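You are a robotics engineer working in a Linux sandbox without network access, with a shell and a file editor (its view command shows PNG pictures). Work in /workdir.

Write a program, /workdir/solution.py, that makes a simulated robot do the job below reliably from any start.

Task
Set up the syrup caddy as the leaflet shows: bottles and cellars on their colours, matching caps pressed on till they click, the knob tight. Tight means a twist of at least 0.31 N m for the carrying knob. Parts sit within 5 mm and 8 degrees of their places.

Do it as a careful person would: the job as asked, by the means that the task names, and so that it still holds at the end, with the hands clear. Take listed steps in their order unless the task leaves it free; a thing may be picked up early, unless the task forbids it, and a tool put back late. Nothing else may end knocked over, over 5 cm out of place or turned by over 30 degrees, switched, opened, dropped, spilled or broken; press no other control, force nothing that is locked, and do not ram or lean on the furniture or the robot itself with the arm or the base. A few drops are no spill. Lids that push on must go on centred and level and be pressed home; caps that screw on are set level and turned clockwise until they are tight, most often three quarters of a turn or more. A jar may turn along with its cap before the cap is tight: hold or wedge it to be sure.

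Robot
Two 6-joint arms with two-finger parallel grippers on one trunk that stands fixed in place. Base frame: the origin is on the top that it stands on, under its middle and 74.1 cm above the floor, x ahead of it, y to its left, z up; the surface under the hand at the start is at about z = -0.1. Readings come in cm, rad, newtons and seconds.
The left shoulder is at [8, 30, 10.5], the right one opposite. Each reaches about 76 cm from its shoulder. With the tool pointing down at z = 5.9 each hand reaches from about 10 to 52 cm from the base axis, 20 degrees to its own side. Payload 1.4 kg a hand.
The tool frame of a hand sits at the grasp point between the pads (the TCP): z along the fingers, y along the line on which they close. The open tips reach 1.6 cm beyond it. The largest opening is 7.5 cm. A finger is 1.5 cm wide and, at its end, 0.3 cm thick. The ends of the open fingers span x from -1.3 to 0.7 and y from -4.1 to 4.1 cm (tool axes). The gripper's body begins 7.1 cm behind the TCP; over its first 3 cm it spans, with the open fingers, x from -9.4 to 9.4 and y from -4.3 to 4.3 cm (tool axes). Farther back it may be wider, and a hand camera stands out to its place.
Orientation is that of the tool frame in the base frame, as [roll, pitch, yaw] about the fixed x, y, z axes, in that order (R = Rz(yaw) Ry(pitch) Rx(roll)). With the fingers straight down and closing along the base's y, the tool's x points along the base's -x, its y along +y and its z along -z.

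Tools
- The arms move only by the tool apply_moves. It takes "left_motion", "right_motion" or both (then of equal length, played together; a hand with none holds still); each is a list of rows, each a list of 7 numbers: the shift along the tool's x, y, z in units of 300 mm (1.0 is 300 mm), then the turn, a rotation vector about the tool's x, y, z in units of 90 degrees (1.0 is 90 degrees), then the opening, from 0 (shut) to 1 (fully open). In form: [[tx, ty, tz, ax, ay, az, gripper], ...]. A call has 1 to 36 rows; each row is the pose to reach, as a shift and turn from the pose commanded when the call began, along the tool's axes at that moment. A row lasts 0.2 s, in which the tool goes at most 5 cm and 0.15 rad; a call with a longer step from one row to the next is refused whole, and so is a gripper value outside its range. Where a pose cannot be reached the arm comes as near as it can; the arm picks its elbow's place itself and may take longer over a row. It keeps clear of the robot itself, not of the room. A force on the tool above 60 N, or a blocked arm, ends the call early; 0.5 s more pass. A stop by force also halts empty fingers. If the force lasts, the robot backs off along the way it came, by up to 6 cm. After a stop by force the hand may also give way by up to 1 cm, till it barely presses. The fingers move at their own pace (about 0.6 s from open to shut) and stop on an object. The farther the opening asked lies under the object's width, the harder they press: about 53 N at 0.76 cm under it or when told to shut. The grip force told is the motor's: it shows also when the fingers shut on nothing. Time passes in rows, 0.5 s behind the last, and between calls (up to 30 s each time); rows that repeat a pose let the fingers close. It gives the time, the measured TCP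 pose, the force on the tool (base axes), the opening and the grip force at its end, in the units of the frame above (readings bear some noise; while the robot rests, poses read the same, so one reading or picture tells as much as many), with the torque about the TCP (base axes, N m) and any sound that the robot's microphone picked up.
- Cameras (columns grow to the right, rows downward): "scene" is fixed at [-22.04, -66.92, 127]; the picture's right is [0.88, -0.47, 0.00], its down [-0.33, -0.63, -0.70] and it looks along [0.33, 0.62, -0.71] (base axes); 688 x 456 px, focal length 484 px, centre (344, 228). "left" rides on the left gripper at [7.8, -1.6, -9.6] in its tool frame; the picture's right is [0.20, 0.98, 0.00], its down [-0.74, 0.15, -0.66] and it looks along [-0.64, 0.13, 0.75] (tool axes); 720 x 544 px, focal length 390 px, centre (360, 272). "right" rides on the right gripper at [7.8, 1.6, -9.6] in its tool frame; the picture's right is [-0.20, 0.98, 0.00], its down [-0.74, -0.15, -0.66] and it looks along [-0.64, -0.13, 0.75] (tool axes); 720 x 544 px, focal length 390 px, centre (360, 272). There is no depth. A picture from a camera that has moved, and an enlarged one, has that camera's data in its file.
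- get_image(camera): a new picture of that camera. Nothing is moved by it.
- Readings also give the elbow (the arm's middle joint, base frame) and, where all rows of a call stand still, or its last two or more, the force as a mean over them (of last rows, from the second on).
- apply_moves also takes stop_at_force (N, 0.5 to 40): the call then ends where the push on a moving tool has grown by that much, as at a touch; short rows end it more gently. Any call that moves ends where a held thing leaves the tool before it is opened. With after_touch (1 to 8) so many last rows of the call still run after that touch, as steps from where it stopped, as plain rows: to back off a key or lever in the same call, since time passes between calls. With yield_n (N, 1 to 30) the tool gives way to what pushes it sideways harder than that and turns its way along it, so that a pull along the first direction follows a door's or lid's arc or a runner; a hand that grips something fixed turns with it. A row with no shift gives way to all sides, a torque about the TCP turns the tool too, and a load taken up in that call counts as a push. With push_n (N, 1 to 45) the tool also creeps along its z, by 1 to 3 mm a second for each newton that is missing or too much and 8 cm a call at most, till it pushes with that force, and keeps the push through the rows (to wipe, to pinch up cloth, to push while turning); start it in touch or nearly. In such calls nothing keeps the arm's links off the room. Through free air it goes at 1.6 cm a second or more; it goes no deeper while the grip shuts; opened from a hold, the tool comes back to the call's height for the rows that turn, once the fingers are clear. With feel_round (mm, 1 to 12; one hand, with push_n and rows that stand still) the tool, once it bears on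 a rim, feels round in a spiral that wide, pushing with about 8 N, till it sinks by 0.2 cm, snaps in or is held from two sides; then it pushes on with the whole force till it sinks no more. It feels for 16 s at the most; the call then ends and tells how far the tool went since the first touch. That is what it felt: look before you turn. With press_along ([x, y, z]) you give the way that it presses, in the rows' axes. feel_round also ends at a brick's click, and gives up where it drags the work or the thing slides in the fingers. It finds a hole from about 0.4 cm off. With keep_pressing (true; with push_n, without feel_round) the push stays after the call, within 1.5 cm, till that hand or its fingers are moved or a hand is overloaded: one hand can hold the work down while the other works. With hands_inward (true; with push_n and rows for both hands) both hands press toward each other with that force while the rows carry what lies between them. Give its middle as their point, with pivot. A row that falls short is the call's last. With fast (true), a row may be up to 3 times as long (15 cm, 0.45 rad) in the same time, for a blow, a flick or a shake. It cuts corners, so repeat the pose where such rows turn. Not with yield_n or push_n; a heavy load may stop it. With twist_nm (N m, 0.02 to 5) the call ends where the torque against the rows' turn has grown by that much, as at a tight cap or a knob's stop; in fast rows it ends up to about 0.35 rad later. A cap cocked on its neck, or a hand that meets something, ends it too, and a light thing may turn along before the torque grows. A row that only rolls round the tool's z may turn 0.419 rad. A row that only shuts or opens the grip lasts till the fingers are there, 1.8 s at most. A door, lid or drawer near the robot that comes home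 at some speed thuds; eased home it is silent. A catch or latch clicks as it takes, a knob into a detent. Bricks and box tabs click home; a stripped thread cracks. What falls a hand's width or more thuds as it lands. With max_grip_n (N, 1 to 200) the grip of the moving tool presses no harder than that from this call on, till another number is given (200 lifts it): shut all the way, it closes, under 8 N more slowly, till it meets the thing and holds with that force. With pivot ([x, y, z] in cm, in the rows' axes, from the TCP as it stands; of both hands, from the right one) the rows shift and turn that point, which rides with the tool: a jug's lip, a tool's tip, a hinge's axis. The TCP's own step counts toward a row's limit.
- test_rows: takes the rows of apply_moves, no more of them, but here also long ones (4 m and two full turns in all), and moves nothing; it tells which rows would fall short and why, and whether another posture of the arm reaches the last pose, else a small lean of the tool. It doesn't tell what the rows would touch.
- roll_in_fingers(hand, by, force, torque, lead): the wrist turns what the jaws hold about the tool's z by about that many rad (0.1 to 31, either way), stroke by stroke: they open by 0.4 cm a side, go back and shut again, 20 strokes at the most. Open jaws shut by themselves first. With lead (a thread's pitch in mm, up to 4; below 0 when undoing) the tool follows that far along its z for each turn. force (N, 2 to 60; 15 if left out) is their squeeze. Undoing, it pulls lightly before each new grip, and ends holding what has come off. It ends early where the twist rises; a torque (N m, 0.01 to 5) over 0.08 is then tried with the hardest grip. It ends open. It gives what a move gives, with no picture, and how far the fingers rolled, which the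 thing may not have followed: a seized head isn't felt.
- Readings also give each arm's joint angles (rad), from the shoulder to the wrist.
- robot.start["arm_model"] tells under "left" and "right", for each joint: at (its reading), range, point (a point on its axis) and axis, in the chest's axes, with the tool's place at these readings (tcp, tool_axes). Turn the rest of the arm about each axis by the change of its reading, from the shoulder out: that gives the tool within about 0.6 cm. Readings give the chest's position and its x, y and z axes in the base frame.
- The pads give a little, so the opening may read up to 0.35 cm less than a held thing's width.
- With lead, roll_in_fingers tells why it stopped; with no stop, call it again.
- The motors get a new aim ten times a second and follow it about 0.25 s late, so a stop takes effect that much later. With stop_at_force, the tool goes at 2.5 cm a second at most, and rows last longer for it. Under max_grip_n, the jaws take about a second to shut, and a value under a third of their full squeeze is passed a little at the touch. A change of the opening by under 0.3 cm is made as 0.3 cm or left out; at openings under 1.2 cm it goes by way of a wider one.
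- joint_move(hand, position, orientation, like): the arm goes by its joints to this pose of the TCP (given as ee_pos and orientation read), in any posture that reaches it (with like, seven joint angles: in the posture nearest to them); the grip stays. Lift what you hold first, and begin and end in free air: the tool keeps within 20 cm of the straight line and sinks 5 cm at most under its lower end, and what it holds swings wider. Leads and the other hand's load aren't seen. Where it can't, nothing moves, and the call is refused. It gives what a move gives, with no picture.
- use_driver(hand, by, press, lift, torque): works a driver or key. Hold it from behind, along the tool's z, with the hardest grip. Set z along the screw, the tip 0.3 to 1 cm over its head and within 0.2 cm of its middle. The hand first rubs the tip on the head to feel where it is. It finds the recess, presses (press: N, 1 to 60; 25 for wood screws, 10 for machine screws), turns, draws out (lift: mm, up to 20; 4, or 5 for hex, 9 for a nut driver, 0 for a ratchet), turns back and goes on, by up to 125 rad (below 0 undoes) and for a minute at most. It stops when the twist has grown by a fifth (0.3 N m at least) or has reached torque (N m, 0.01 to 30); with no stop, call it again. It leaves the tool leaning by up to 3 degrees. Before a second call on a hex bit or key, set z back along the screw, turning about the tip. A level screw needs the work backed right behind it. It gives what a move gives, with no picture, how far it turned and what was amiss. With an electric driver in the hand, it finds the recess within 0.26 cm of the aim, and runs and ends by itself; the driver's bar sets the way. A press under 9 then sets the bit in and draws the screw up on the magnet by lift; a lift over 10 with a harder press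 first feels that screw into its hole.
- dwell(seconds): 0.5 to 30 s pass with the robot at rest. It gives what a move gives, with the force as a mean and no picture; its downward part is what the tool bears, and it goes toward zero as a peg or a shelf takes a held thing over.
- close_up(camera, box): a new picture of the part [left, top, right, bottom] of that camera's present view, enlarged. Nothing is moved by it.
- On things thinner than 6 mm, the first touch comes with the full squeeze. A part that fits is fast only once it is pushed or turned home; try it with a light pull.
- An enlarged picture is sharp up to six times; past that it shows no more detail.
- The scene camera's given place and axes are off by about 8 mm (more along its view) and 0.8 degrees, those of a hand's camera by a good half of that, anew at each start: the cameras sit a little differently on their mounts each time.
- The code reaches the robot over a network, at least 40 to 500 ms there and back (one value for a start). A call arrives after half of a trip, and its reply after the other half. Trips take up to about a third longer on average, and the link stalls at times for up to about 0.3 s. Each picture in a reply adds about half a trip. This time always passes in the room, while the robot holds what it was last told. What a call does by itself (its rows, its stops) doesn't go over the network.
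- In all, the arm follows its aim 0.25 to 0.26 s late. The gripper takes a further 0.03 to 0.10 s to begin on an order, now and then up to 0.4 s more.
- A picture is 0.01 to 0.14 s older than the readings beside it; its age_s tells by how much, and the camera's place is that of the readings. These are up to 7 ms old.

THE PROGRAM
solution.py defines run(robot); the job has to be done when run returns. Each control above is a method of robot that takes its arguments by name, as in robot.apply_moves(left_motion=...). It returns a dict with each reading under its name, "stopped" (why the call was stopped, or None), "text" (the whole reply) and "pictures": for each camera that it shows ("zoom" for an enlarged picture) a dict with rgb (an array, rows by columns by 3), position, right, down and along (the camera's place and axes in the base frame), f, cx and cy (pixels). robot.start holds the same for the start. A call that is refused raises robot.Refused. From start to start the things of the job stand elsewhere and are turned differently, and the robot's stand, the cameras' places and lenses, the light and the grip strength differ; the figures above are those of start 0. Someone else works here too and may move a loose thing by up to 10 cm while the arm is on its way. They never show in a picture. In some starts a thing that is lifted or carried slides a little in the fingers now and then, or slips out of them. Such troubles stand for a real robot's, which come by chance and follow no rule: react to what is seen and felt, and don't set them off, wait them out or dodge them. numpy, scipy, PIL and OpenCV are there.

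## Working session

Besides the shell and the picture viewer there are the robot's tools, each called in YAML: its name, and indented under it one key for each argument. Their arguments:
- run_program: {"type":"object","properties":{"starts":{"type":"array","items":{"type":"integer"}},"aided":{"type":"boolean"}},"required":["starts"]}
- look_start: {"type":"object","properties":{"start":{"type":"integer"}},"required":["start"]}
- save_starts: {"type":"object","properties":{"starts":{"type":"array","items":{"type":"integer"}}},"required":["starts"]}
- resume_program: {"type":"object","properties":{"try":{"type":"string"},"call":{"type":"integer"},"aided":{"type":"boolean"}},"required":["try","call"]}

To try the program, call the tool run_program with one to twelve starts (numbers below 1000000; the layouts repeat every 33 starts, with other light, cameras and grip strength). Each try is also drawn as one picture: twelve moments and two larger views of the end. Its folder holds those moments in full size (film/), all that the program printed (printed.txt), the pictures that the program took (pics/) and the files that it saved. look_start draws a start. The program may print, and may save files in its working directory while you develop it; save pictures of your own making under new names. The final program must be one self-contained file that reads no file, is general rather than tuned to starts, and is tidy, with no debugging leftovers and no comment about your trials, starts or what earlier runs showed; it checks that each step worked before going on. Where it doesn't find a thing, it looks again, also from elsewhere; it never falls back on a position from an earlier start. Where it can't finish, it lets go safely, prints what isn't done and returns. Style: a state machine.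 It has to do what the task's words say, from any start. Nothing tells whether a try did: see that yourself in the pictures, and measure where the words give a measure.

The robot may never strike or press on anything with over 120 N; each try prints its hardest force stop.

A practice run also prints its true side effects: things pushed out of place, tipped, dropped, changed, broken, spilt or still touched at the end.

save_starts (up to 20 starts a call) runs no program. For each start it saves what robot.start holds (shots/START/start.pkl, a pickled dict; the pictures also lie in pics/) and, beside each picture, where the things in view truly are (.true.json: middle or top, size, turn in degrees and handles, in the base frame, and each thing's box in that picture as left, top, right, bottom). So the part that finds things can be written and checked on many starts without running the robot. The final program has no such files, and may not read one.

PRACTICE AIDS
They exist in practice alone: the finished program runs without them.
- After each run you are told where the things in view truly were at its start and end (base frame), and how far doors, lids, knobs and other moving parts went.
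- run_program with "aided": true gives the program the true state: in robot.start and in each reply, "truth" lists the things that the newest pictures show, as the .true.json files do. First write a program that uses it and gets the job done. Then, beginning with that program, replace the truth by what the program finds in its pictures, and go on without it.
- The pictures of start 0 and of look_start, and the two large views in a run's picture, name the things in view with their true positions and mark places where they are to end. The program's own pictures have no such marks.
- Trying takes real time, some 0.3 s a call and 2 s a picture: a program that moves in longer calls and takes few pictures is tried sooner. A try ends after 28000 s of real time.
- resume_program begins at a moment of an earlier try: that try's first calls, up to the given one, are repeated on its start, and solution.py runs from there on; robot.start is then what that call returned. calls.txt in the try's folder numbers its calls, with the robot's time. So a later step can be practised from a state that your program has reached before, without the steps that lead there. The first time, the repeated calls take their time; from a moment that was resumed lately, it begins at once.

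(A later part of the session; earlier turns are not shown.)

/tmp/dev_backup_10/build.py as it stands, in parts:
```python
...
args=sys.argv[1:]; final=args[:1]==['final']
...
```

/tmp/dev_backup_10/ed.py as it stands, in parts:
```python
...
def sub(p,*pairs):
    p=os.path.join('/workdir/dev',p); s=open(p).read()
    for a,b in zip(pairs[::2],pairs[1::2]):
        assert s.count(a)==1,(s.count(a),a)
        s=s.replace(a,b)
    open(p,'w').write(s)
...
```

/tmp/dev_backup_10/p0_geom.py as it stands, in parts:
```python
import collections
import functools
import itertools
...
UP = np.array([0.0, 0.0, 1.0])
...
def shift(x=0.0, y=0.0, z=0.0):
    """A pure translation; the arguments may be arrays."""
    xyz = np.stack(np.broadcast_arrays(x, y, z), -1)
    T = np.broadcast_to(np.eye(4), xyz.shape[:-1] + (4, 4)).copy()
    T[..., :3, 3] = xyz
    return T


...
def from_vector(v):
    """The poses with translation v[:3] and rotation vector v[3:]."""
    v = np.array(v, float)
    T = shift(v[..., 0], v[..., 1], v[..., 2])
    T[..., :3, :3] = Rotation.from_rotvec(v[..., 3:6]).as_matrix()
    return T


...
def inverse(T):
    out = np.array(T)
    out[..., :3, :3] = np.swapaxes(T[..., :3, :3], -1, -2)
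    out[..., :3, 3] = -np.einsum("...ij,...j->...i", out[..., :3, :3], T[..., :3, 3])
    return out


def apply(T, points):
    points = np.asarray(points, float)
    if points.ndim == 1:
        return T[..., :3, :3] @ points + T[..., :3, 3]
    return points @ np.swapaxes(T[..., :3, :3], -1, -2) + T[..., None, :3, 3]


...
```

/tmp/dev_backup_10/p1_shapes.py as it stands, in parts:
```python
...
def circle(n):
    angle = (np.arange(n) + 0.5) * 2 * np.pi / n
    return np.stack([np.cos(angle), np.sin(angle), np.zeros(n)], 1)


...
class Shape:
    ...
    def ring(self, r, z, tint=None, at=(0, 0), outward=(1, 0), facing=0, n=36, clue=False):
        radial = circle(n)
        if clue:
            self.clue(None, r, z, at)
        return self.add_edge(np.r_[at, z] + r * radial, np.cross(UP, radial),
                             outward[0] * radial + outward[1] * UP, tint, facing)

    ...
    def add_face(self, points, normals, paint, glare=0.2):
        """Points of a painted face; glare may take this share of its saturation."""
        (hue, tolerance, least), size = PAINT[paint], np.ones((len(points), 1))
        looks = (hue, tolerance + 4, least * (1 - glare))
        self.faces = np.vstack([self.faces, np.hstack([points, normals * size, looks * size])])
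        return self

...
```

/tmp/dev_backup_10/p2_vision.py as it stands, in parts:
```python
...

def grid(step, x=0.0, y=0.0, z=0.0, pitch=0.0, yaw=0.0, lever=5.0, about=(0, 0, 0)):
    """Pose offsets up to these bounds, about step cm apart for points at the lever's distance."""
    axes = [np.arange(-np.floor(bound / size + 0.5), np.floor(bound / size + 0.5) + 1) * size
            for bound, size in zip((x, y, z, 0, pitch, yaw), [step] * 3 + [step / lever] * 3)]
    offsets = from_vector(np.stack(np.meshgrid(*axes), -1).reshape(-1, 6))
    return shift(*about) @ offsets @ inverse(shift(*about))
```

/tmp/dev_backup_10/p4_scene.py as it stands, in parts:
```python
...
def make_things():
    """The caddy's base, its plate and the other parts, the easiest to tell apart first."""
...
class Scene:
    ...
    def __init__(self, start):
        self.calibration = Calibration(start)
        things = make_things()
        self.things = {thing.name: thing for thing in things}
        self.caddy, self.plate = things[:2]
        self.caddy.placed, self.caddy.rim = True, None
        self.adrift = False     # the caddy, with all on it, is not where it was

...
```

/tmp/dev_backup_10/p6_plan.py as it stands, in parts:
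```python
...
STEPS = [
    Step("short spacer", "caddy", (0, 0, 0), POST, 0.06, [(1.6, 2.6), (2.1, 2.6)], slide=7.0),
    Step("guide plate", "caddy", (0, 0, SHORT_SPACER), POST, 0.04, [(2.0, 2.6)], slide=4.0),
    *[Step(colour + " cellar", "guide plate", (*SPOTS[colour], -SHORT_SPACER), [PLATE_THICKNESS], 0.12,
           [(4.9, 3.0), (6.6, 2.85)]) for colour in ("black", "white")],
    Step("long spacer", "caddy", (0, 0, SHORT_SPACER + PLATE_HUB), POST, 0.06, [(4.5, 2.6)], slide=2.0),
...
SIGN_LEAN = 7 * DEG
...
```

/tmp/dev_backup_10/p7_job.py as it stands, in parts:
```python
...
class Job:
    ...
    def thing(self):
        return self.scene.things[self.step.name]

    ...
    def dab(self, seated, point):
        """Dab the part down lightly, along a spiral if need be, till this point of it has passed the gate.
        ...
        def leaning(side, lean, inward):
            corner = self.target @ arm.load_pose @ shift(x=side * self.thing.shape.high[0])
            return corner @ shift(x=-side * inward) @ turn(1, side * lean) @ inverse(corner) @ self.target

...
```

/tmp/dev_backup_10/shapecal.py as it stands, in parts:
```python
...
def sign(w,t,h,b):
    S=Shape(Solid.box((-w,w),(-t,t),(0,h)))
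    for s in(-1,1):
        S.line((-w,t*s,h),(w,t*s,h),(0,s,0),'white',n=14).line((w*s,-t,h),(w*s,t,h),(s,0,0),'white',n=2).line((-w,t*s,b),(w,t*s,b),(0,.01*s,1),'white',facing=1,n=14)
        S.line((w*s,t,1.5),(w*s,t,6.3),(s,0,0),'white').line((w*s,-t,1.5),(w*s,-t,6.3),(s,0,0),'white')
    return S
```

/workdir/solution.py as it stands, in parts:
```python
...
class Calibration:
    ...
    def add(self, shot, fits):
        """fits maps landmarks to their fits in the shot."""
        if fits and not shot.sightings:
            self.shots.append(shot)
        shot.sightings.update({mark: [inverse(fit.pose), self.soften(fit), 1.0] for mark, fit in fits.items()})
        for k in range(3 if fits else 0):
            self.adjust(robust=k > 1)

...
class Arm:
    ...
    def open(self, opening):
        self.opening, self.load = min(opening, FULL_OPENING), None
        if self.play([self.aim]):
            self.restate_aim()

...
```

```bash
cd /workdir/dev; cat p7_job.py
```

```text
from p6_plan import *  # DEV


# ----------------------------------------------------------------- the job

class Job:
    """A state machine: each state is a method that returns the next state."""

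    GRIP, HARDEST = 30.0, 200.0     # limits of the grip, N
    PATIENCE = 9                    # setbacks that one part may cause
    TABLE = np.array([(x, y, 4.5) for x in np.arange(10, 60, 3) for y in np.arange(-60, 57, 3)])

    def __init__(self, robot):
        self.robot, self.scene = robot, Scene(robot.start)
        self.arms = [Arm(robot, hand, self.scene.calibration.models[hand]) for hand in HANDS]
        self.planner = Planner(self.scene, self.arms, robot.start)
        self.calibrated = []                    # the arms whose errors are known
        self.shots = []                         # shots of the table that have yet to be searched
        self.step, self.grasp = None, None
        self.spot = None                        # where the part in hand can be set down
        self.target = None                      # the tool's pose with that part seated
        self.idle_twists = [0.08]               # what the twist reads while the knob turns freely
        self.setbacks = collections.Counter()

    def work(self, state):
        while state:
            checkpoint(self, state.__name__)  # DEV
            if STOP in (state.__name__, self.step and self.step.name): return  # DEV
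            try:
                state = state()
            except (Trouble, self.robot.Refused) as trouble:
                print("%s: %s" % (state.__name__, trouble))
                trace("TROUBLE", state.__name__, trouble, self.step and true_of(self.step.name))  # DEV
                self.setbacks[self.step] += 1
                if self.grasp and (self.setbacks[self.step] > 1 or not isinstance(trouble, Moved)):
                    self.planner.failed[self.step.name].append(self.grasp)
                state = self.recover if self.setbacks[self.step] < self.PATIENCE + 3 else self.report

    @property
    def thing(self):
        return self.scene.things[self.step.name]

    @property
    def arm(self):
        return self.grasp.arm

    def seat(self, step):
        return self.scene.things[step.mate].pose @ step.seat

    def sits(self, step, higher=0.0):
        """Whether a part is on its seat, or at most so much higher."""
        offset = inverse(self.seat(step)) @ self.scene.things[step.name].pose
        miss = offset[:3, 3] - UP * np.clip(offset[2, 3], 0, higher)
        return np.linalg.norm(miss) < 0.45 and lean_of(offset) < 7 * DEG

    def undone(self):
        things = self.scene.things
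        return [step for step in STEPS if not things[step.name].placed or step.finish and not things[step.name].fastened]

    def take_turn(self, arm):
        """Give the room to this arm."""
        for other in self.arms:
            if other is not arm or arm.astray:
                self.planner.park(other)
        return arm

    # ----- finding things

    def begin(self):
        """Raise the hands over all that stands on the table, and draw them back."""
        for arm in self.arms:
            raised = shift(*arm.chain.foot) @ turn(2, arm.aim[0]) @ shift(25, 0, 23) @ hand_turn(0, 25 * DEG)
            posture = arm.chain.solve(raised)
            arm.move([posture, posture * (0, 1, 1, 1, 1, 1)], 4.0)
            arm.restate_aim()
            self.planner.park(arm)
        return self.calibrate

    def scan(self, arm, centre, width, shots):
        """One more shot of the table round a point, of the part that the shots have shown least."""
        weights = np.exp(-0.5 * (((self.TABLE[:, :2] - centre) / width) ** 2).sum(1))
        for shot in shots:
            weights *= 1 - 0.6 * self.planner.sight(arm, shot.camera()[None], self.TABLE, 27)[0]
        wanted = weights > 0.02 * weights.max()
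        return self.planner.look(self.take_turn(arm), self.TABLE[wanted], weights[wanted], 27, shots[-3:])

    def view(self, arm, thing, distance, earlier):
        """A shot of a thing (of the sign, a shot of its face), from another side than the earlier shots."""
        points = apply(thing.pose, np.vstack(thing.shape.edges)[::3, :3])
        normal = thing.pose[:3, 1] if thing.name == "sign" else UP
        return self.planner.look(self.take_turn(arm), points, np.ones(len(points)), distance, earlier, normal)

    def calibrate(self):
        """An arm finds the caddy's base and views it from several sides, which shows the arm's errors."""
        caddy, arm = self.scene.caddy, self.arms[len(self.calibrated)]
        shots, sighted = [], 0
        while sighted < 5:
            if len(shots) > 14:
                raise Trouble("the caddy's base was not found")
            if caddy.mark and (sighted == len(shots) or len(shots) % 2):
                shots.append(self.view(arm, caddy, 26, shots))
            else:
                shots.append(self.scan(arm, caddy.pose[:2, 3] if caddy.mark else (30, 0), (8, 11), shots))
            sighted += self.scene.sight_caddy(shots[-1])
        tray = []
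        for _ in range(5):
            tray.append(self.scan(arm, caddy.pose[:2, 3] + (7, 25 * np.sign(arm.chain.foot[1])), (10, 8), tray))
        self.shots += shots + tray
        self.calibrated.append(arm)
        return self.survey if self.calibrated == self.arms else self.calibrate

    def scout(self, centre):
        """The arm that is best placed to look at a point: a near one, with an empty hand."""
        return min(self.arms, key=lambda arm: np.linalg.norm(arm.chain.foot[:2] - centre) + 45 * bool(arm.load))

    def look_round(self, centre, width):
        for _ in range(3):
            self.shots.append(self.scan(self.scout(centre), centre, width, self.shots))
            self.scene.observe(self.shots[-1])

    def haunt(self, thing, afield):
        """Where to look for a thing: where it was last, or else where the others of its tray have stood."""
        if thing.last_seen is not None and not afield:
            return tuple(thing.last_seen[:2, 3])
        company = [other.pose[:2, 3] for other in self.scene.resting() if other.rim == thing.rim]
        return tuple(np.mean(self.planner.footprints.get(thing.rim) or company or [self.scene.caddy.pose[:2, 3]], 0))

    def search_seats(self):
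        """A part that got lost on its way may have fallen onto its seat, or be caught above it."""
        for step in STEPS:
            thing, mate = self.scene.things[step.name], self.scene.things[step.mate]
            if thing in self.scene.missing() and thing.last_seen is not None and mate.placed:
                self.scene.find_over(thing, self.seat(step), step.mouth, self.shots)
                thing.placed = bool(thing.mark) and self.sits(step, (step.mouth - 0.1) * bool(step.finish))
                thing.fastened = thing.fastened and (not thing.mark or self.sits(step))

    def search(self):
        """Search the shots for all that is not known; look again, and farther afield, for the rest."""
        scene = self.scene
        for shot in self.shots:
            if not shot.sightings:
                scene.observe(shot)
        for radius, width in ((0, 6), (14, 9), (20, 13), (30, 20), (30, None)):
            if self.shots and scene.adrift:
                scene.find_assembly(self.shots)
            if self.shots:
                scene.search_table(scene.missing(), self.shots)
            if self.shots and not scene.adrift:
                self.search_seats()
            for thing in scene.missing():
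                if thing.last_seen is not None or radius >= 20:
                    scene.find_toppled(thing, self.shots, self.haunt(thing, False), radius)
            centres = {self.haunt(thing, radius == 20) for thing in scene.missing()}
            centres |= {tuple(scene.caddy.pose[:2, 3])} if scene.adrift else set()
            if not centres or width is None:
                break
            for centre in centres:
                self.look_round(centre, width)
        self.shots = []
        for thing in scene.things.values():  # DEV
            if thing.last_seen is not None or not self.step: trace("  at", thing.name, thing.mark and np.r_[thing.pose[:3, 3], yaw_of(thing.pose) / DEG], true_of(thing.name))  # DEV
        self.planner.fence()
        if scene.adrift:
            raise Trouble("the caddy was not found again")

    def survey(self):
        self.search()
        if self.step and self.step not in self.undone():
            return self.check
        return self.carrying() if self.grasp and self.arm.load else self.next_step

    # ----- moving a part to its seat

    def next_step(self):
        """Keep to the leaflet's order; among parts of one kind, take the one that has caused the least trouble."""
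        kinds = itertools.groupby(self.undone(), key=lambda step: step.name.split()[-1])
        self.step, self.grasp = next((min(steps, key=self.setbacks.__getitem__) for _, steps in kinds), None), None
        return self.pick if self.step else self.finish

    def holds(self):
        return -0.4 < self.arm.width() - self.grasp.width < 0.2 and self.arm.width() > 0.12

    def aim_at_part(self):
        """Look at the part to be taken and, in the first tries, at all round it; gives its pose."""
        shot = self.arm.shoot()
        fits = self.scene.observe(shot, [self.thing] if self.setbacks[self.step] > 2 else None)
        trace("hover", self.thing in fits and (fits[self.thing].seen, float(fits[self.thing].quality)), small_vector(shot.slip))  # DEV
        if not self.scene.review(fits, self.thing):
            raise Moved("things are not where they were")
        return shot.correction() @ self.thing.pose

    def pick(self):
        """Look at the part from above, take it and lift it."""
        thing = self.thing
        if not thing.mark:
            raise Trouble("the %s was not found" % thing.name)
        grasp = self.grasp = self.planner.plan(self.step, thing)
        trace("grasp", grasp.note, grasp.relay is not None and grasp.relay[:2, 3])  # DEV
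        arm = self.take_turn(grasp.arm)
        arm.opening = grasp.width + SLACK
        T = thing.pose @ grasp.taking
        heights = np.linspace(max(grasp.clear, 13 - T[2, 3]), grasp.clear, 8)
        postures = arm.model.joints_for(shift(z=heights) @ T)
        k = np.argmax(np.r_[arm.model.room(postures[:-1]) > 0.03, True])
        self.planner.travel(arm, postures[k])
        pose, height = self.aim_at_part(), heights[k]
        if height > grasp.clear + 1.5:
            arm.move(arm.line(pose @ grasp.taking, height, grasp.clear), 1.5)
            pose, height = self.aim_at_part(), grasp.clear
        T = pose @ grasp.taking
        arm.move(arm.line(T, height, 0), 1.5)
        arm.settle(T, PAD, 0.2, 2)
        arm.news = ""
        arm.grip(grasp.width, self.GRIP)
        trace("gripped", arm.width(), grasp.width, arm.reply[arm.hand + "_grasp_force"], arm.miss(T, PAD))  # DEV
        if not self.holds():
            thing.lose(pose)
            raise Trouble("the fingers did not get the %s" % thing.name)
        if thing.placed:
            self.target = shift(z=self.seat(self.step)[2, 3] - thing.pose[2, 3]) @ T
            return self.fastening()
        thing.mark, thing.held = None, True
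        centred = shift(y=-apply(inverse(arm.tool()) @ T, PAD)[1])
        arm.load, arm.load_pose = thing, centred @ inverse(arm.tool()) @ pose
        self.spot = pose if grasp.relay is None else grasp.relay @ grasp.setting @ inverse(grasp.taking)
        stop = self.planner.rise(arm, 11, 2.0)
        if stop:
            raise Trouble(stop)
        return self.carrying()

    def carrying(self):
        return self.line_up if self.grasp.relay is None else self.set_down

    def aim_at_seat(self):
        """Look at the part in the fingers and at its seat; gives the tool's pose with the part seated."""
        arm, thing = self.arm, self.thing
        shot = arm.shoot()
        fit = self.scene.find_load(shot, thing, arm.load_pose)
        if not self.holds() or fit and fit.quality < 0.25:
            raise Trouble("the %s does not sit in the fingers as it should" % thing.name)
        if fit:
            arm.load_pose = arm.model.eye() @ fit.pose
        in_view = inverse(arm.model.eye()) @ arm.load_pose
        if not self.scene.review(self.scene.follow(shot, [(thing.shape, in_view, 0.1)])):
            raise Moved("the caddy is not where it was")
        arm.load_pose = arm.model.eye() @ in_view
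        return shot.correction() @ self.seated_tool()

    def seated_tool(self):
        """The tool's pose with the part seated. If the arm can no longer take it, the part has to be taken anew."""
        arm, grasp = self.arm, self.grasp
        T = self.seat(self.step) @ grasp.setting @ inverse(grasp.taking) @ inverse(arm.load_pose)
        if arm.model.room(arm.line(T, self.step.mouth + HOVER, grasp.slide)).min() < -0.015:
            grasp.relay = self.spot
            raise Trouble("the %s cannot reach its seat as it is held" % self.step.name)
        return T

    def line_up(self):
        """Carry the part over its seat and bring it in line by sight."""
        arm, hover = self.arm, shift(z=self.step.mouth + HOVER)
        self.take_turn(arm)
        self.planner.travel(arm, arm.model.joints_for(hover @ self.seated_tool()))
        self.target = self.aim_at_seat()
        arm.settle(hover @ self.target, arm.load_pose[:3, 3], 0.1, 2)
        self.target = self.aim_at_seat()
        return self.insert

    def dab(self, seated, point):
        """Dab the part down lightly, along a spiral if need be, till this point of it has passed the gate.

        Gives the shift on the level at which it did, and by how much the joints trail their aim there."""
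        arm, step = self.arm, self.step
        for k in range(8 + 6 * min(self.setbacks[step], 3)):
            aside = shift(*0.8 * step.play * np.sqrt(k) * np.array([np.cos(2.4 * k), np.sin(2.4 * k)]))
            T = aside @ seated
            arm.settle(shift(z=step.gate + 0.35) @ T, point, step.play / 2, 3)
            before = arm.miss(seated, point)  # DEV
            lag = arm.lag()
            arm.move(arm.line(T, step.gate + 0.35, step.gate - 0.6) + lag, 0.25)
            trace("peck", aside[:2, 3], before - UP * step.gate, arm.miss(seated, point) - UP * step.gate, arm.force())  # DEV
            if arm.miss(T, point)[2] < step.gate - 0.3:
                return aside, lag
        raise Trouble("the %s does not go in" % step.name)

    def corner_first(self):
        """Put one corner of the sign into the slot, slide it to the slot's end and stand the sign upright there."""
        arm, step = self.arm, self.step

        def leaning(side, lean, inward):
            corner = self.target @ arm.load_pose @ shift(x=side * self.thing.shape.high[0])
            return corner @ shift(x=-side * inward) @ turn(1, side * lean) @ inverse(corner) @ self.target

        def ease(side):
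            q = arm.line(leaning(side, SIGN_LEAN, 0.0), step.gate + 1, step.gate - 0.6)
            return min(self.planner.clearance(arm, q, self.grasp.width).min(), 20 * arm.model.room(q).min())

        side = max((-1, 1), key=ease)
        trace("corner", side, ease(1), ease(-1))  # DEV
        aside, lag = self.dab(leaning(side, SIGN_LEAN, 0.5), apply(arm.load_pose, (side * self.thing.shape.high[0], 0, 0)))
        poses = leaning(side, SIGN_LEAN * np.array([1, 0.5, 0, 0]), np.array([-0.45, -0.45, -0.45, 0]))
        arm.move(arm.model.joints_for(shift(z=step.gate - 0.6) @ aside @ poses) + lag, 0.4)
        trace("stood", arm.miss(self.target, arm.load_pose[:3, 3]) - UP * step.gate, arm.force())  # DEV
        return aside, lag

    def seek_spot(self, foot, lag):
        """The plate has play on the post: keep to the side of its hole that is nearest to the spot on the base.

        Gives the height that the part has got down to, and by how much the joints trail their aim there."""
        arm, step = self.arm, self.step
        to_spot = (self.scene.caddy.pose @ step.seat - self.seat(step))[:2, 3]
        trace("to spot", to_spot)  # DEV
        if step.mate != "guide plate" or np.linalg.norm(to_spot) < 0.12:
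            return step.gate - 0.6, lag
        self.target = shift(*np.clip(to_spot, -0.2, 0.2)) @ self.target
        arm.move(arm.line(self.target, step.gate - 0.6, 0.5) + lag, 0.8)
        arm.settle(shift(z=0.5) @ self.target, foot, 0.06, 2)
        trace("at spot", arm.miss(self.target, foot), arm.force())  # DEV
        return 0.5, arm.lag()

    def insert(self):
        """Get the part through its gate and lower it."""
        arm, step, foot = self.arm, self.step, self.arm.load_pose[:3, 3]
        aside, lag = self.corner_first() if step.name == "sign" else self.dab(self.target, foot)
        self.target = aside @ self.target
        height, lag = self.seek_spot(foot, lag)
        arm.move(arm.line(self.target, height, self.grasp.slide) + lag, 0.8)
        trace("down", self.grasp.slide, arm.miss(self.target, foot), arm.force())  # DEV
        height = max(arm.miss(self.target, foot)[2], 0.0)
        if height > min(self.grasp.slide + 1.8, step.gate - 0.6) and not step.finish:
            raise Trouble("the %s jams on its way in" % step.name)
        self.thing.rests_at(shift(z=height * bool(step.finish)) @ self.seat(step), 0.1, 1.5, (0.1, 0.7))
        self.thing.placed, self.thing.fastened, arm.load = True, False, None
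        return self.fastening()

    def fastening(self):
        return {"screw": self.screw, "press": self.press, None: self.release}[self.step.finish]

    def arc(self, start, end, height):
        """The joint angles that turn the knob clockwise between two angles, so far over its seat."""
        axis = shift(*apply(self.target, PAD))
        turns = turn(2, -np.linspace(start, end, 9))
        return self.arm.model.joints_for(shift(z=height) @ axis @ turns @ inverse(axis) @ self.target)

    def slacken(self, height):
        """Stop twisting and pressing the knob; gives the angle that the hand has got to."""
        angle = -yaw_of(self.arm.tool() @ inverse(self.target))
        self.arm.move(self.arc(angle, angle, height), 1.0)
        return angle

    def centre_on_knob(self):
        """The caddy may creep while the knob is turned: keep the axis of the strokes on the knob."""
        shot, knob = self.arm.shoot(), self.thing
        fit = self.scene.match(shot, knob, knob.pose, spread((0.5, 0.5, 0.15), 0.7), 1.0)
        if fit and fit.quality > Scene.GOOD:
            place = apply(shot.camera() @ fit.pose @ self.grasp.taking, PAD)[:2]
            trace("centre", fit.seen, float(fit.quality), place - apply(self.target, PAD)[:2], place - apply(self.arm.tool(), PAD)[:2], (shot.camera() @ fit.pose - knob.pose)[2, 3], true_of("caddy"))  # DEV
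            self.target = shift(*place - apply(self.target, PAD)[:2]) @ self.target
            self.scene.unsettle(motion=shift(*place - knob.pose[:2, 3]))
        else: trace("centre failed", fit and (fit.seen, fit.quality))  # DEV

    def regrip(self, angle, height, look=True):
        """Let go of the knob, turn the hand back from this angle and take hold again with the hardest grip."""
        self.arm.open(self.grasp.width + SLACK)
        self.arm.move(self.arc(angle, 0, height), 4.0)
        if look:
            self.centre_on_knob()
            self.arm.move(self.arc(0, 0, height), 1.0)
        self.arm.grip(self.grasp.width, self.HARDEST)
        if not self.holds():
            self.scene.adrift = True
            raise Trouble("the fingers did not get the knob")

    def twist(self):
        """The twist on the knob, without what the joints' friction adds to it."""
        return self.arm.twist() - np.median(self.idle_twists)

    def screw(self):
        """Run the knob down its thread, stroke by stroke, and feel for the moment when it bears on the spacer."""
        arm, knob = self.arm, self.thing
        height = knob.pose[2, 3] - self.seat(self.step)[2, 3]
        arm.grip(self.grasp.width, self.HARDEST)
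        for stroke in range(48):
            angles, push = (np.linspace(0, STROKE, 2), 2.0) if height > 0.22 else (np.linspace(0, STROKE, 5), 5.0)
            for start, end in zip(angles, angles[1:]):
                arm.move(arm.pressing(self.arc(start, end, height), push), 3.5)
                trace("stroke", self.twist() < 0.17, height, arm.miss(self.target, PAD), arm.twist(), arm.force(), arm.width())  # DEV
                if self.twist() > 0.17:
                    self.regrip(self.slacken(height), height)
                    return self.tighten
                self.idle_twists.append(arm.twist())
            height = max(height - THREAD_PITCH * STROKE / (2 * np.pi), 0.0)
            knob.rests_at(shift(z=height) @ self.seat(self.step), 0.1, 1.5, (0.1, 0.7))
            self.regrip(self.slacken(height), height, look=stroke % 3 == 0)
        raise Trouble("the knob does not get tight")

    def wrench(self, height, push):
        """Turn the knob on in small steps, pressing it down so hard; gives the twist that it took."""
        arm, twists, angles = self.arm, [0.0], np.linspace(0, STROKE, 21)
        for start, end in zip(angles, angles[1:]):
            arm.move(arm.pressing(self.arc(start, end, height), push), 0.5)
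            twists.append(self.twist())
            trace("tighten", end / DEG, twists[-1], arm.miss(self.target, PAD), arm.force(), arm.lag()[3:] / DEG, arm.width())  # DEV
            stalls = len(twists) > 6 and sum(twists[-3:]) < sum(twists[-6:-3]) + 0.15
            slides = arm.miss(self.target, PAD)[2] < height - 0.6 - 0.022 * push
            if np.mean(twists[-2:]) > TIGHT + 0.18 or stalls or slides:
                break
        return np.convolve(twists, (0.5, 0.5)).max()

    def tighten(self):
        """Tighten the knob. If the caddy turns along with it, press the caddy harder onto the table."""
        height, best = self.thing.pose[2, 3] - self.seat(self.step)[2, 3], 0.0
        for push in (13, 25, 37, 3):
            best = max(best, self.wrench(height, push))
            angle = self.slacken(height)
            if best > TIGHT + 0.15:
                break
            self.regrip(angle, height)
            if best < 0.12:
                return self.screw
        self.scene.adrift = True
        if best < TIGHT + 0.07:
            raise Trouble("the knob took only %.2f N m" % best)
        print("The knob is tight: %.2f N m." % best)
        self.thing.fastened = True
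        return self.release

    def bear_down(self, T):
        """Press straight down at this pose, harder and harder; True once the cap has clicked."""
        arm, posture = self.arm, self.arm.model.joints_for(T)
        for force in (12, 20, 27, 34, 42, 49):
            stop = arm.play(arm.rows(arm.pressing([posture], force), 0.5))
            trace("press", force, arm.miss(T, PAD), small_vector(arm.tool() @ inverse(T))[3:] / DEG, arm.force(), arm.width())  # DEV
            if arm.clicked():
                break
            if stop:
                raise Trouble(stop)
        arm.play(arm.rows([posture], 1.0))
        return arm.clicked()

    def press(self):
        """Press the cap home as it is held or, if the pads slide, with the fingertips on its top."""
        arm, cap = self.arm, self.thing
        arm.grip(self.grasp.width, self.HARDEST)
        cap.fastened = self.bear_down(self.target)
        if not cap.fastened:
            on_top = shift(z=1.75 - apply(self.grasp.taking, PAD)[2]) @ self.target @ shift(z=PAD[2] - FINGER[0][0])
            arm.open(self.grasp.width + SLACK)
            arm.move(arm.line(on_top, 0.8, 0.8), 1.0)
            arm.open(2.2)
            arm.settle(shift(z=0.3) @ on_top, PAD, 0.1, 2)
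            cap.fastened = self.bear_down(on_top)
            self.planner.rise(arm, 0.8)
        if not cap.fastened:
            cap.placed = self.setbacks[self.step] % 2 == 0  # by turns: press it again, or take it off and start anew
            raise Trouble("the %s did not click" % cap.name)
        cap.rests_at(self.seat(self.step), 0.1, 1.5, (0.1, 0.7))
        return self.release

    def let_go(self):
        arm = self.arm
        arm.open(self.grasp.width + SLACK)
        over_post = np.linalg.norm((arm.tool() - self.scene.caddy.pose)[:2, 3]) < 2.5
        self.planner.rise(arm, max(self.grasp.clear, POST_TOP + 4.5 - arm.tool()[2, 3] if over_post else 0))

    def release(self):
        self.let_go()
        self.scene.unsettle()
        if self.scene.adrift:
            self.search()
        return self.check

    def check(self):
        """See that the part sits on its seat, from another side if need be. The sign has to show its face."""
        arm = self.arm if self.grasp else self.scout(self.thing.pose[:2, 3])
        thing, shots, qualities = self.thing, [arm.shoot()], []
        while True:
            fits = self.scene.follow(shots[-1])
            offset = inverse(self.seat(self.step)) @ thing.pose  # DEV
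            trace("check", thing in fits and (fits[thing].seen, float(fits[thing].quality), len(fits[thing].paint)), offset[:3, 3], lean_of(offset) / DEG, true_of(thing.name), true_of("caddy"))  # DEV
            if not self.scene.review(fits):
                thing.lose(thing.pose)
                raise Moved("the caddy is not where it was")
            if thing in fits and (thing.name != "sign" or len(fits[thing].paint) >= 3):
                qualities.append(fits[thing].quality)
            shown = qualities and (max(qualities) > Scene.GOOD or len(shots) > 3 and np.median(qualities) > Scene.FAIR)
            if shown and self.sits(self.step):
                return self.next_step
            if len(shots) == 5:
                thing.lose(thing.pose)
                self.shots = shots
                raise Trouble("the %s is not on its seat" % thing.name)
            shots.append(self.view(arm, thing, 16, shots))

    # ----- setbacks and the end

    def set_down(self):
        """Stand the part in the fingers on a free spot."""
        arm, spot = self.take_turn(self.arm), self.spot if self.grasp.relay is None else self.grasp.relay
        spot, T = self.planner.landing(self.grasp, spot, self.spot @ inverse(arm.load_pose))
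        self.planner.travel(arm, arm.line(T, 3, 0)[0])
        arm.move(arm.line(T, 3, -0.2), 0.6)
        self.thing.rests_at(spot, 0.5, 3, (0.15, 1.0))
        self.let_go()
        return self.next_step if self.setbacks[self.step] < self.PATIENCE else self.finish

    def recover(self):
        """Get the hand clear, see whether it still holds its part, and go on from there."""
        weary = self.setbacks[self.step] >= self.PATIENCE
        if self.grasp:
            arm = self.arm
            if arm.load and (arm.dropped() or not self.holds()):
                arm.load.lose(arm.tool() @ arm.load_pose)
                arm.load = None
            if arm.load:
                self.planner.rise(arm, max(POST_TOP + 4.5 - (arm.tool() @ arm.load_pose)[2, 3], 1.0))
            else:
                self.let_go()
                self.grasp = None
        if self.grasp and (weary or self.setbacks[self.step] % 3 == 0):
            return self.set_down
        if weary:
            return self.finish
        self.scene.adrift |= bool(self.grasp) and self.setbacks[self.step] % 3 == 2
        return self.survey if self.calibrated == self.arms else self.calibrate

    def finish(self):
        """Take the hands away."""
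        self.grasp = None
        for arm in self.arms:
            self.planner.park(arm)
        return self.report

    def report(self):
        for step in self.undone():
            state = "is not fastened" if self.scene.things[step.name].placed else "is not in its place"
            print("Not done: the %s %s." % (step.name, state))
        if not self.undone():
            print("The caddy is set up.")


def run(robot):
    job = Job(robot)
    job.work(job.begin)
```

```bash
cd /workdir/dev; cat ed.py; python build.py final; awk 'length>120{print FILENAME":"FNR": "length": "$0}' ../solution.py; python -m pyflakes ../solution.py 2>&1 | head; python - <<'E'
import ast,collections,re
src=open('/workdir/solution.py').read()
t=ast.parse(src)
names=set()
for n in ast.walk(t):
    if isinstance(n,(ast.FunctionDef,ast.ClassDef)): names.add(n.name)
    if isinstance(n,ast.Assign):
        for x in ast.walk(n):
            if isinstance(x,ast.Name) and isinstance(x.ctx,ast.Store): names.add(x.id)
            if isinstance(x,ast.Attribute) and isinstance(x.ctx,ast.Store): names.add(x.attr)
loads=collections.Counter()
for n in ast.walk(t):
    if isinstance(n,ast.Name) and isinstance(n.ctx,ast.Load): loads[n.id]+=1
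    if isinstance(n,ast.Attribute) and isinstance(n.ctx,ast.Load): loads[n.attr]+=1
print([n for n in names if not loads[n]])
# unused args
for n in ast.walk(t):
    if isinstance(n,ast.FunctionDef):
        used={x.id for x in ast.walk(n) if isinstance(x,ast.Name) and isinstance(x.ctx,ast.Load)}
        un=[a.arg for a in n.args.args+n.args.kwonlyargs if a.arg not in used and a.arg not in('self','cls')]
        st={x.id for x in ast.walk(n) if isinstance(x,ast.Name) and isinstance(x.ctx,ast.Store)}-used-{'_'}
        if un or st: print(n.name,un,st)
E
grep -n "trace\|DEV\|true_of\|STOP\|checkpoint\|keep(\|heard(" ../solution.py
```

```text
import os
def sub(p,*pairs):
    p=os.path.join('/workdir/dev',p); s=open(p).read()
    for a,b in zip(pairs[::2],pairs[1::2]):
        assert s.count(a)==1,(s.count(a),a)
        s=s.replace(a,b)
    open(p,'w').write(s)
def between(p,a,b,new):
    p=os.path.join('/workdir/dev',p); s=open(p).read(); i=s.index(a); j=s.index(b,i) if b else len(s)
    open(p,'w').write(s[:i]+new+s[j:])
2342 lines
../solution.py:441: 121:     shape.ring(1.9, 0, colour, n=48).ring(0.3, 3.28, n=12).ring(1.53, 0, "black").add_face(1.7 * circle(16), -UP, colour)
../solution.py:1475: 123:         behind = [np.r_[-x, -y, 0.36, 2.5 - offset] / 1.06 for x, y, offset in ConvexHull(everything).equations if x > 0.8]
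../solution.py:1875: 121:         return [step for step in STEPS if not things[step.name].placed or step.finish and not things[step.name].fastened]
../solution.py:2108: 123:         aside, lag = self.dab(leaning(side, SIGN_LEAN, 0.5), apply(arm.load_pose, (side * self.thing.shape.high[0], 0, 0)))
python3.13: No module named pyflakes
['_', 'run', 'plate']
540:    def trace(self, rows, pose):
562:        _, along, across = self.trace(rows, pose)
577:        uv, along, across = self.trace(rows, pose)
```

```bash
cd /workdir/dev; grep -n "\.plate\b" *.py; python - <<'E'
from ed import *
sub('p0_geom.py','import collections\n','''"""Sets up the syrup caddy in the leaflet's order: spacers, guide plate, cellars, knob, bottles, caps and sign.

The hand cameras fit the parts' known shapes to their pictures. All fits feed one calibration, which gives both the
places of the parts and how far the arms truly are from their readings. The state machine (Job) then takes each part,
lines it up with its seat by sight, feels it in, fastens it and checks it. After a setback it looks at the table again
and goes on from what it finds.
"""
import collections
''')
sub('p1_shapes.py','''    shape.ring(1.9, 0, colour, n=48).ring(0.3, 3.28, n=12).ring(1.53, 0, "black").add_face(1.7 * circle(16), -UP, colour)
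''','''    shape.ring(1.9, 0, colour, n=48).ring(0.3, 3.28, n=12).ring(1.53, 0, "black")
    shape.add_face(1.7 * circle(16), -UP, colour)
''')
sub('p2_vision.py','lever=5.0, about=(0, 0, 0)):','lever=5.0):','''    offsets = from_vector(np.stack(np.meshgrid(*axes), -1).reshape(-1, 6))
    return shift(*about) @ offsets @ inverse(shift(*about))
''','''    return from_vector(np.stack(np.meshgrid(*axes), -1).reshape(-1, 6))
''')
sub('p4_scene.py','''        things = make_things()
        self.things = {thing.name: thing for thing in things}
        self.caddy, self.plate = things[:2]
''','''        self.things = {thing.name: thing for thing in make_things()}
        self.caddy = self.things["caddy"]
''')
sub('p6_plan.py','''        behind = [np.r_[-x, -y, 0.36, 2.5 - offset] / 1.06 for x, y, offset in ConvexHull(everything).equations if x > 0.8]
''','''        edges = ConvexHull(everything).equations
        behind = [np.r_[-x, -y, 0.36, 2.5 - offset] / 1.06 for x, y, offset in edges if x > 0.8]
''')
sub('p7_job.py','''        things = self.scene.things
        return [step for step in STEPS if not things[step.name].placed or step.finish and not things[step.name].fastened]
''','''        parts = [(step, self.scene.things[step.name]) for step in STEPS]
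        return [step for step, thing in parts if not thing.placed or step.finish and not thing.fastened]
''','''        aside, lag = self.dab(leaning(side, SIGN_LEAN, 0.5), apply(arm.load_pose, (side * self.thing.shape.high[0], 0, 0)))
''','''        aside, lag = self.dab(leaning(side, SIGN_LEAN, 0.5), apply(arm.load_pose, (side * half_width, 0, 0)))
''','''stand the sign upright there."""
        arm, step = self.arm, self.step
''','''stand the sign upright there."""
        arm, step, half_width = self.arm, self.step, self.thing.shape.high[0]
''','shift(x=side * self.thing.shape.high[0])','shift(x=side * half_width)')
E
grep -n "about=" *.py; python build.py final; awk 'length>120' ../solution.py; cat t4.py; . env.sh; timeout 550 python /workdir/dev/t4.py 0 1 2 3 4 5 6 7 8 9 2>&1 | tail -40
```

```text
p4_scene.py:137:        self.caddy, self.plate = things[:2]
2349 lines
from mock import *
import sys
builtins.trace=lambda *a: None
route=Planner.route
def timed(self,arm,goal):
    t0=time.time(); out=route(self,arm,goal)
    if time.time()-t0>.5: pickle.dump((self,arm,goal),open('/tmp/o/hard_%d_%d.pkl'%(N,r.calls),'wb'))
    return out
Planner.route=timed
for N in map(int,sys.argv[1:]):
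    n=N%33; r=Mock(n); j=Job(r); j.begin(); rng=np.random.default_rng(N)
    for a in j.arms: a.model.errors[:6]=rng.normal(size=6)*a.model.DOUBT[:6]*(N>32)
    oracle(j,n); P=j.planner; P.fence(); out=[]; t0=time.time(); tr=0
    for st in STEPS:
        t=j.scene.things[st.name]; seat=j.scene.things[st.mate].pose@st.seat; tag=''.join(w[:2] for w in st.name.split())
        while t.mark:
            try: g=P.plan(st,t)
            except Trouble: out.append(tag+':NONE'); break
            a=g.arm; w=g.note.split(); s='%s:%s%s%s/%.1f'%(tag,a.hand[0].upper(),"'"*int(w[2]),w[6],-g.score)+('s%.0f'%g.slide if g.slide else '')+('RELAY' if g.relay is not None else '')
            t1=time.time()
            try:
                P.park([b for b in j.arms if b is not a][0]); a.opening=g.width+SLACK; r.r[a.hand+'_gripper_width']=a.opening; a.reply=r.reply()
                T=t.pose@g.taking; P.travel(a,a.line(T,g.clear,0)[0]); a.move(a.line(T,g.clear,0),1); r.held[a.hand]=g.width; a.grip(g.width,20); a.load,a.load_pose,t.mark,t.held=t,inverse(g.taking),None,True
                P.rise(a,11); T=(seat if g.relay is None else g.relay)@g.setting; L=a.line(T,st.mouth+HOVER,g.slide); P.travel(a,L[0]); a.move(L,1)
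                r.held[a.hand]=0; a.open(g.width+SLACK); P.rise(a,max(g.clear,st.mouth-g.slide if st.slide else 0))
            except Trouble as e: s+='!!%s'%(a.load is not None); a.load=None; r.held[a.hand]=0; P.rise(a,10)
            tr+=time.time()-t1
            if g.score<-1.3 or '!!' in s: out.append(s)
            if g.relay is None: break
            t.rests_at(g.relay,.1,1)
        t.rests_at(seat,.1,1); t.placed=True
    print(N,'%.0fs/%.0fs'%(time.time()-t0,tr),' '.join(out),flush=True)
0 41s/11s 
1 39s/9s 
2 39s/7s shsp:L12/1.6s6
3 47s/8s shsp:R'12/2.3s6
4 67s/9s shsp:R'12/1.6s6 blbo:R'40/1.4
5 58s/11s shsp:L24/1.4s6 reca:L'0/1.3
6 42s/11s shsp:L32/1.3s6 losp:L52/1.7 blca:L'-4/1.4
7 65s/10s 
8 48s/13s reca:L'16/1.3 si:R32/1.3
9 51s/10s shsp:R'20/1.8s6
```

```bash
cd /workdir/dev; python build.py dev; df -h /workdir | tail -1; du -sh /workdir/runs
```

```text
2486 lines
/dev/vda        252G   29G   53G  36% /
27G	/workdir/runs
```

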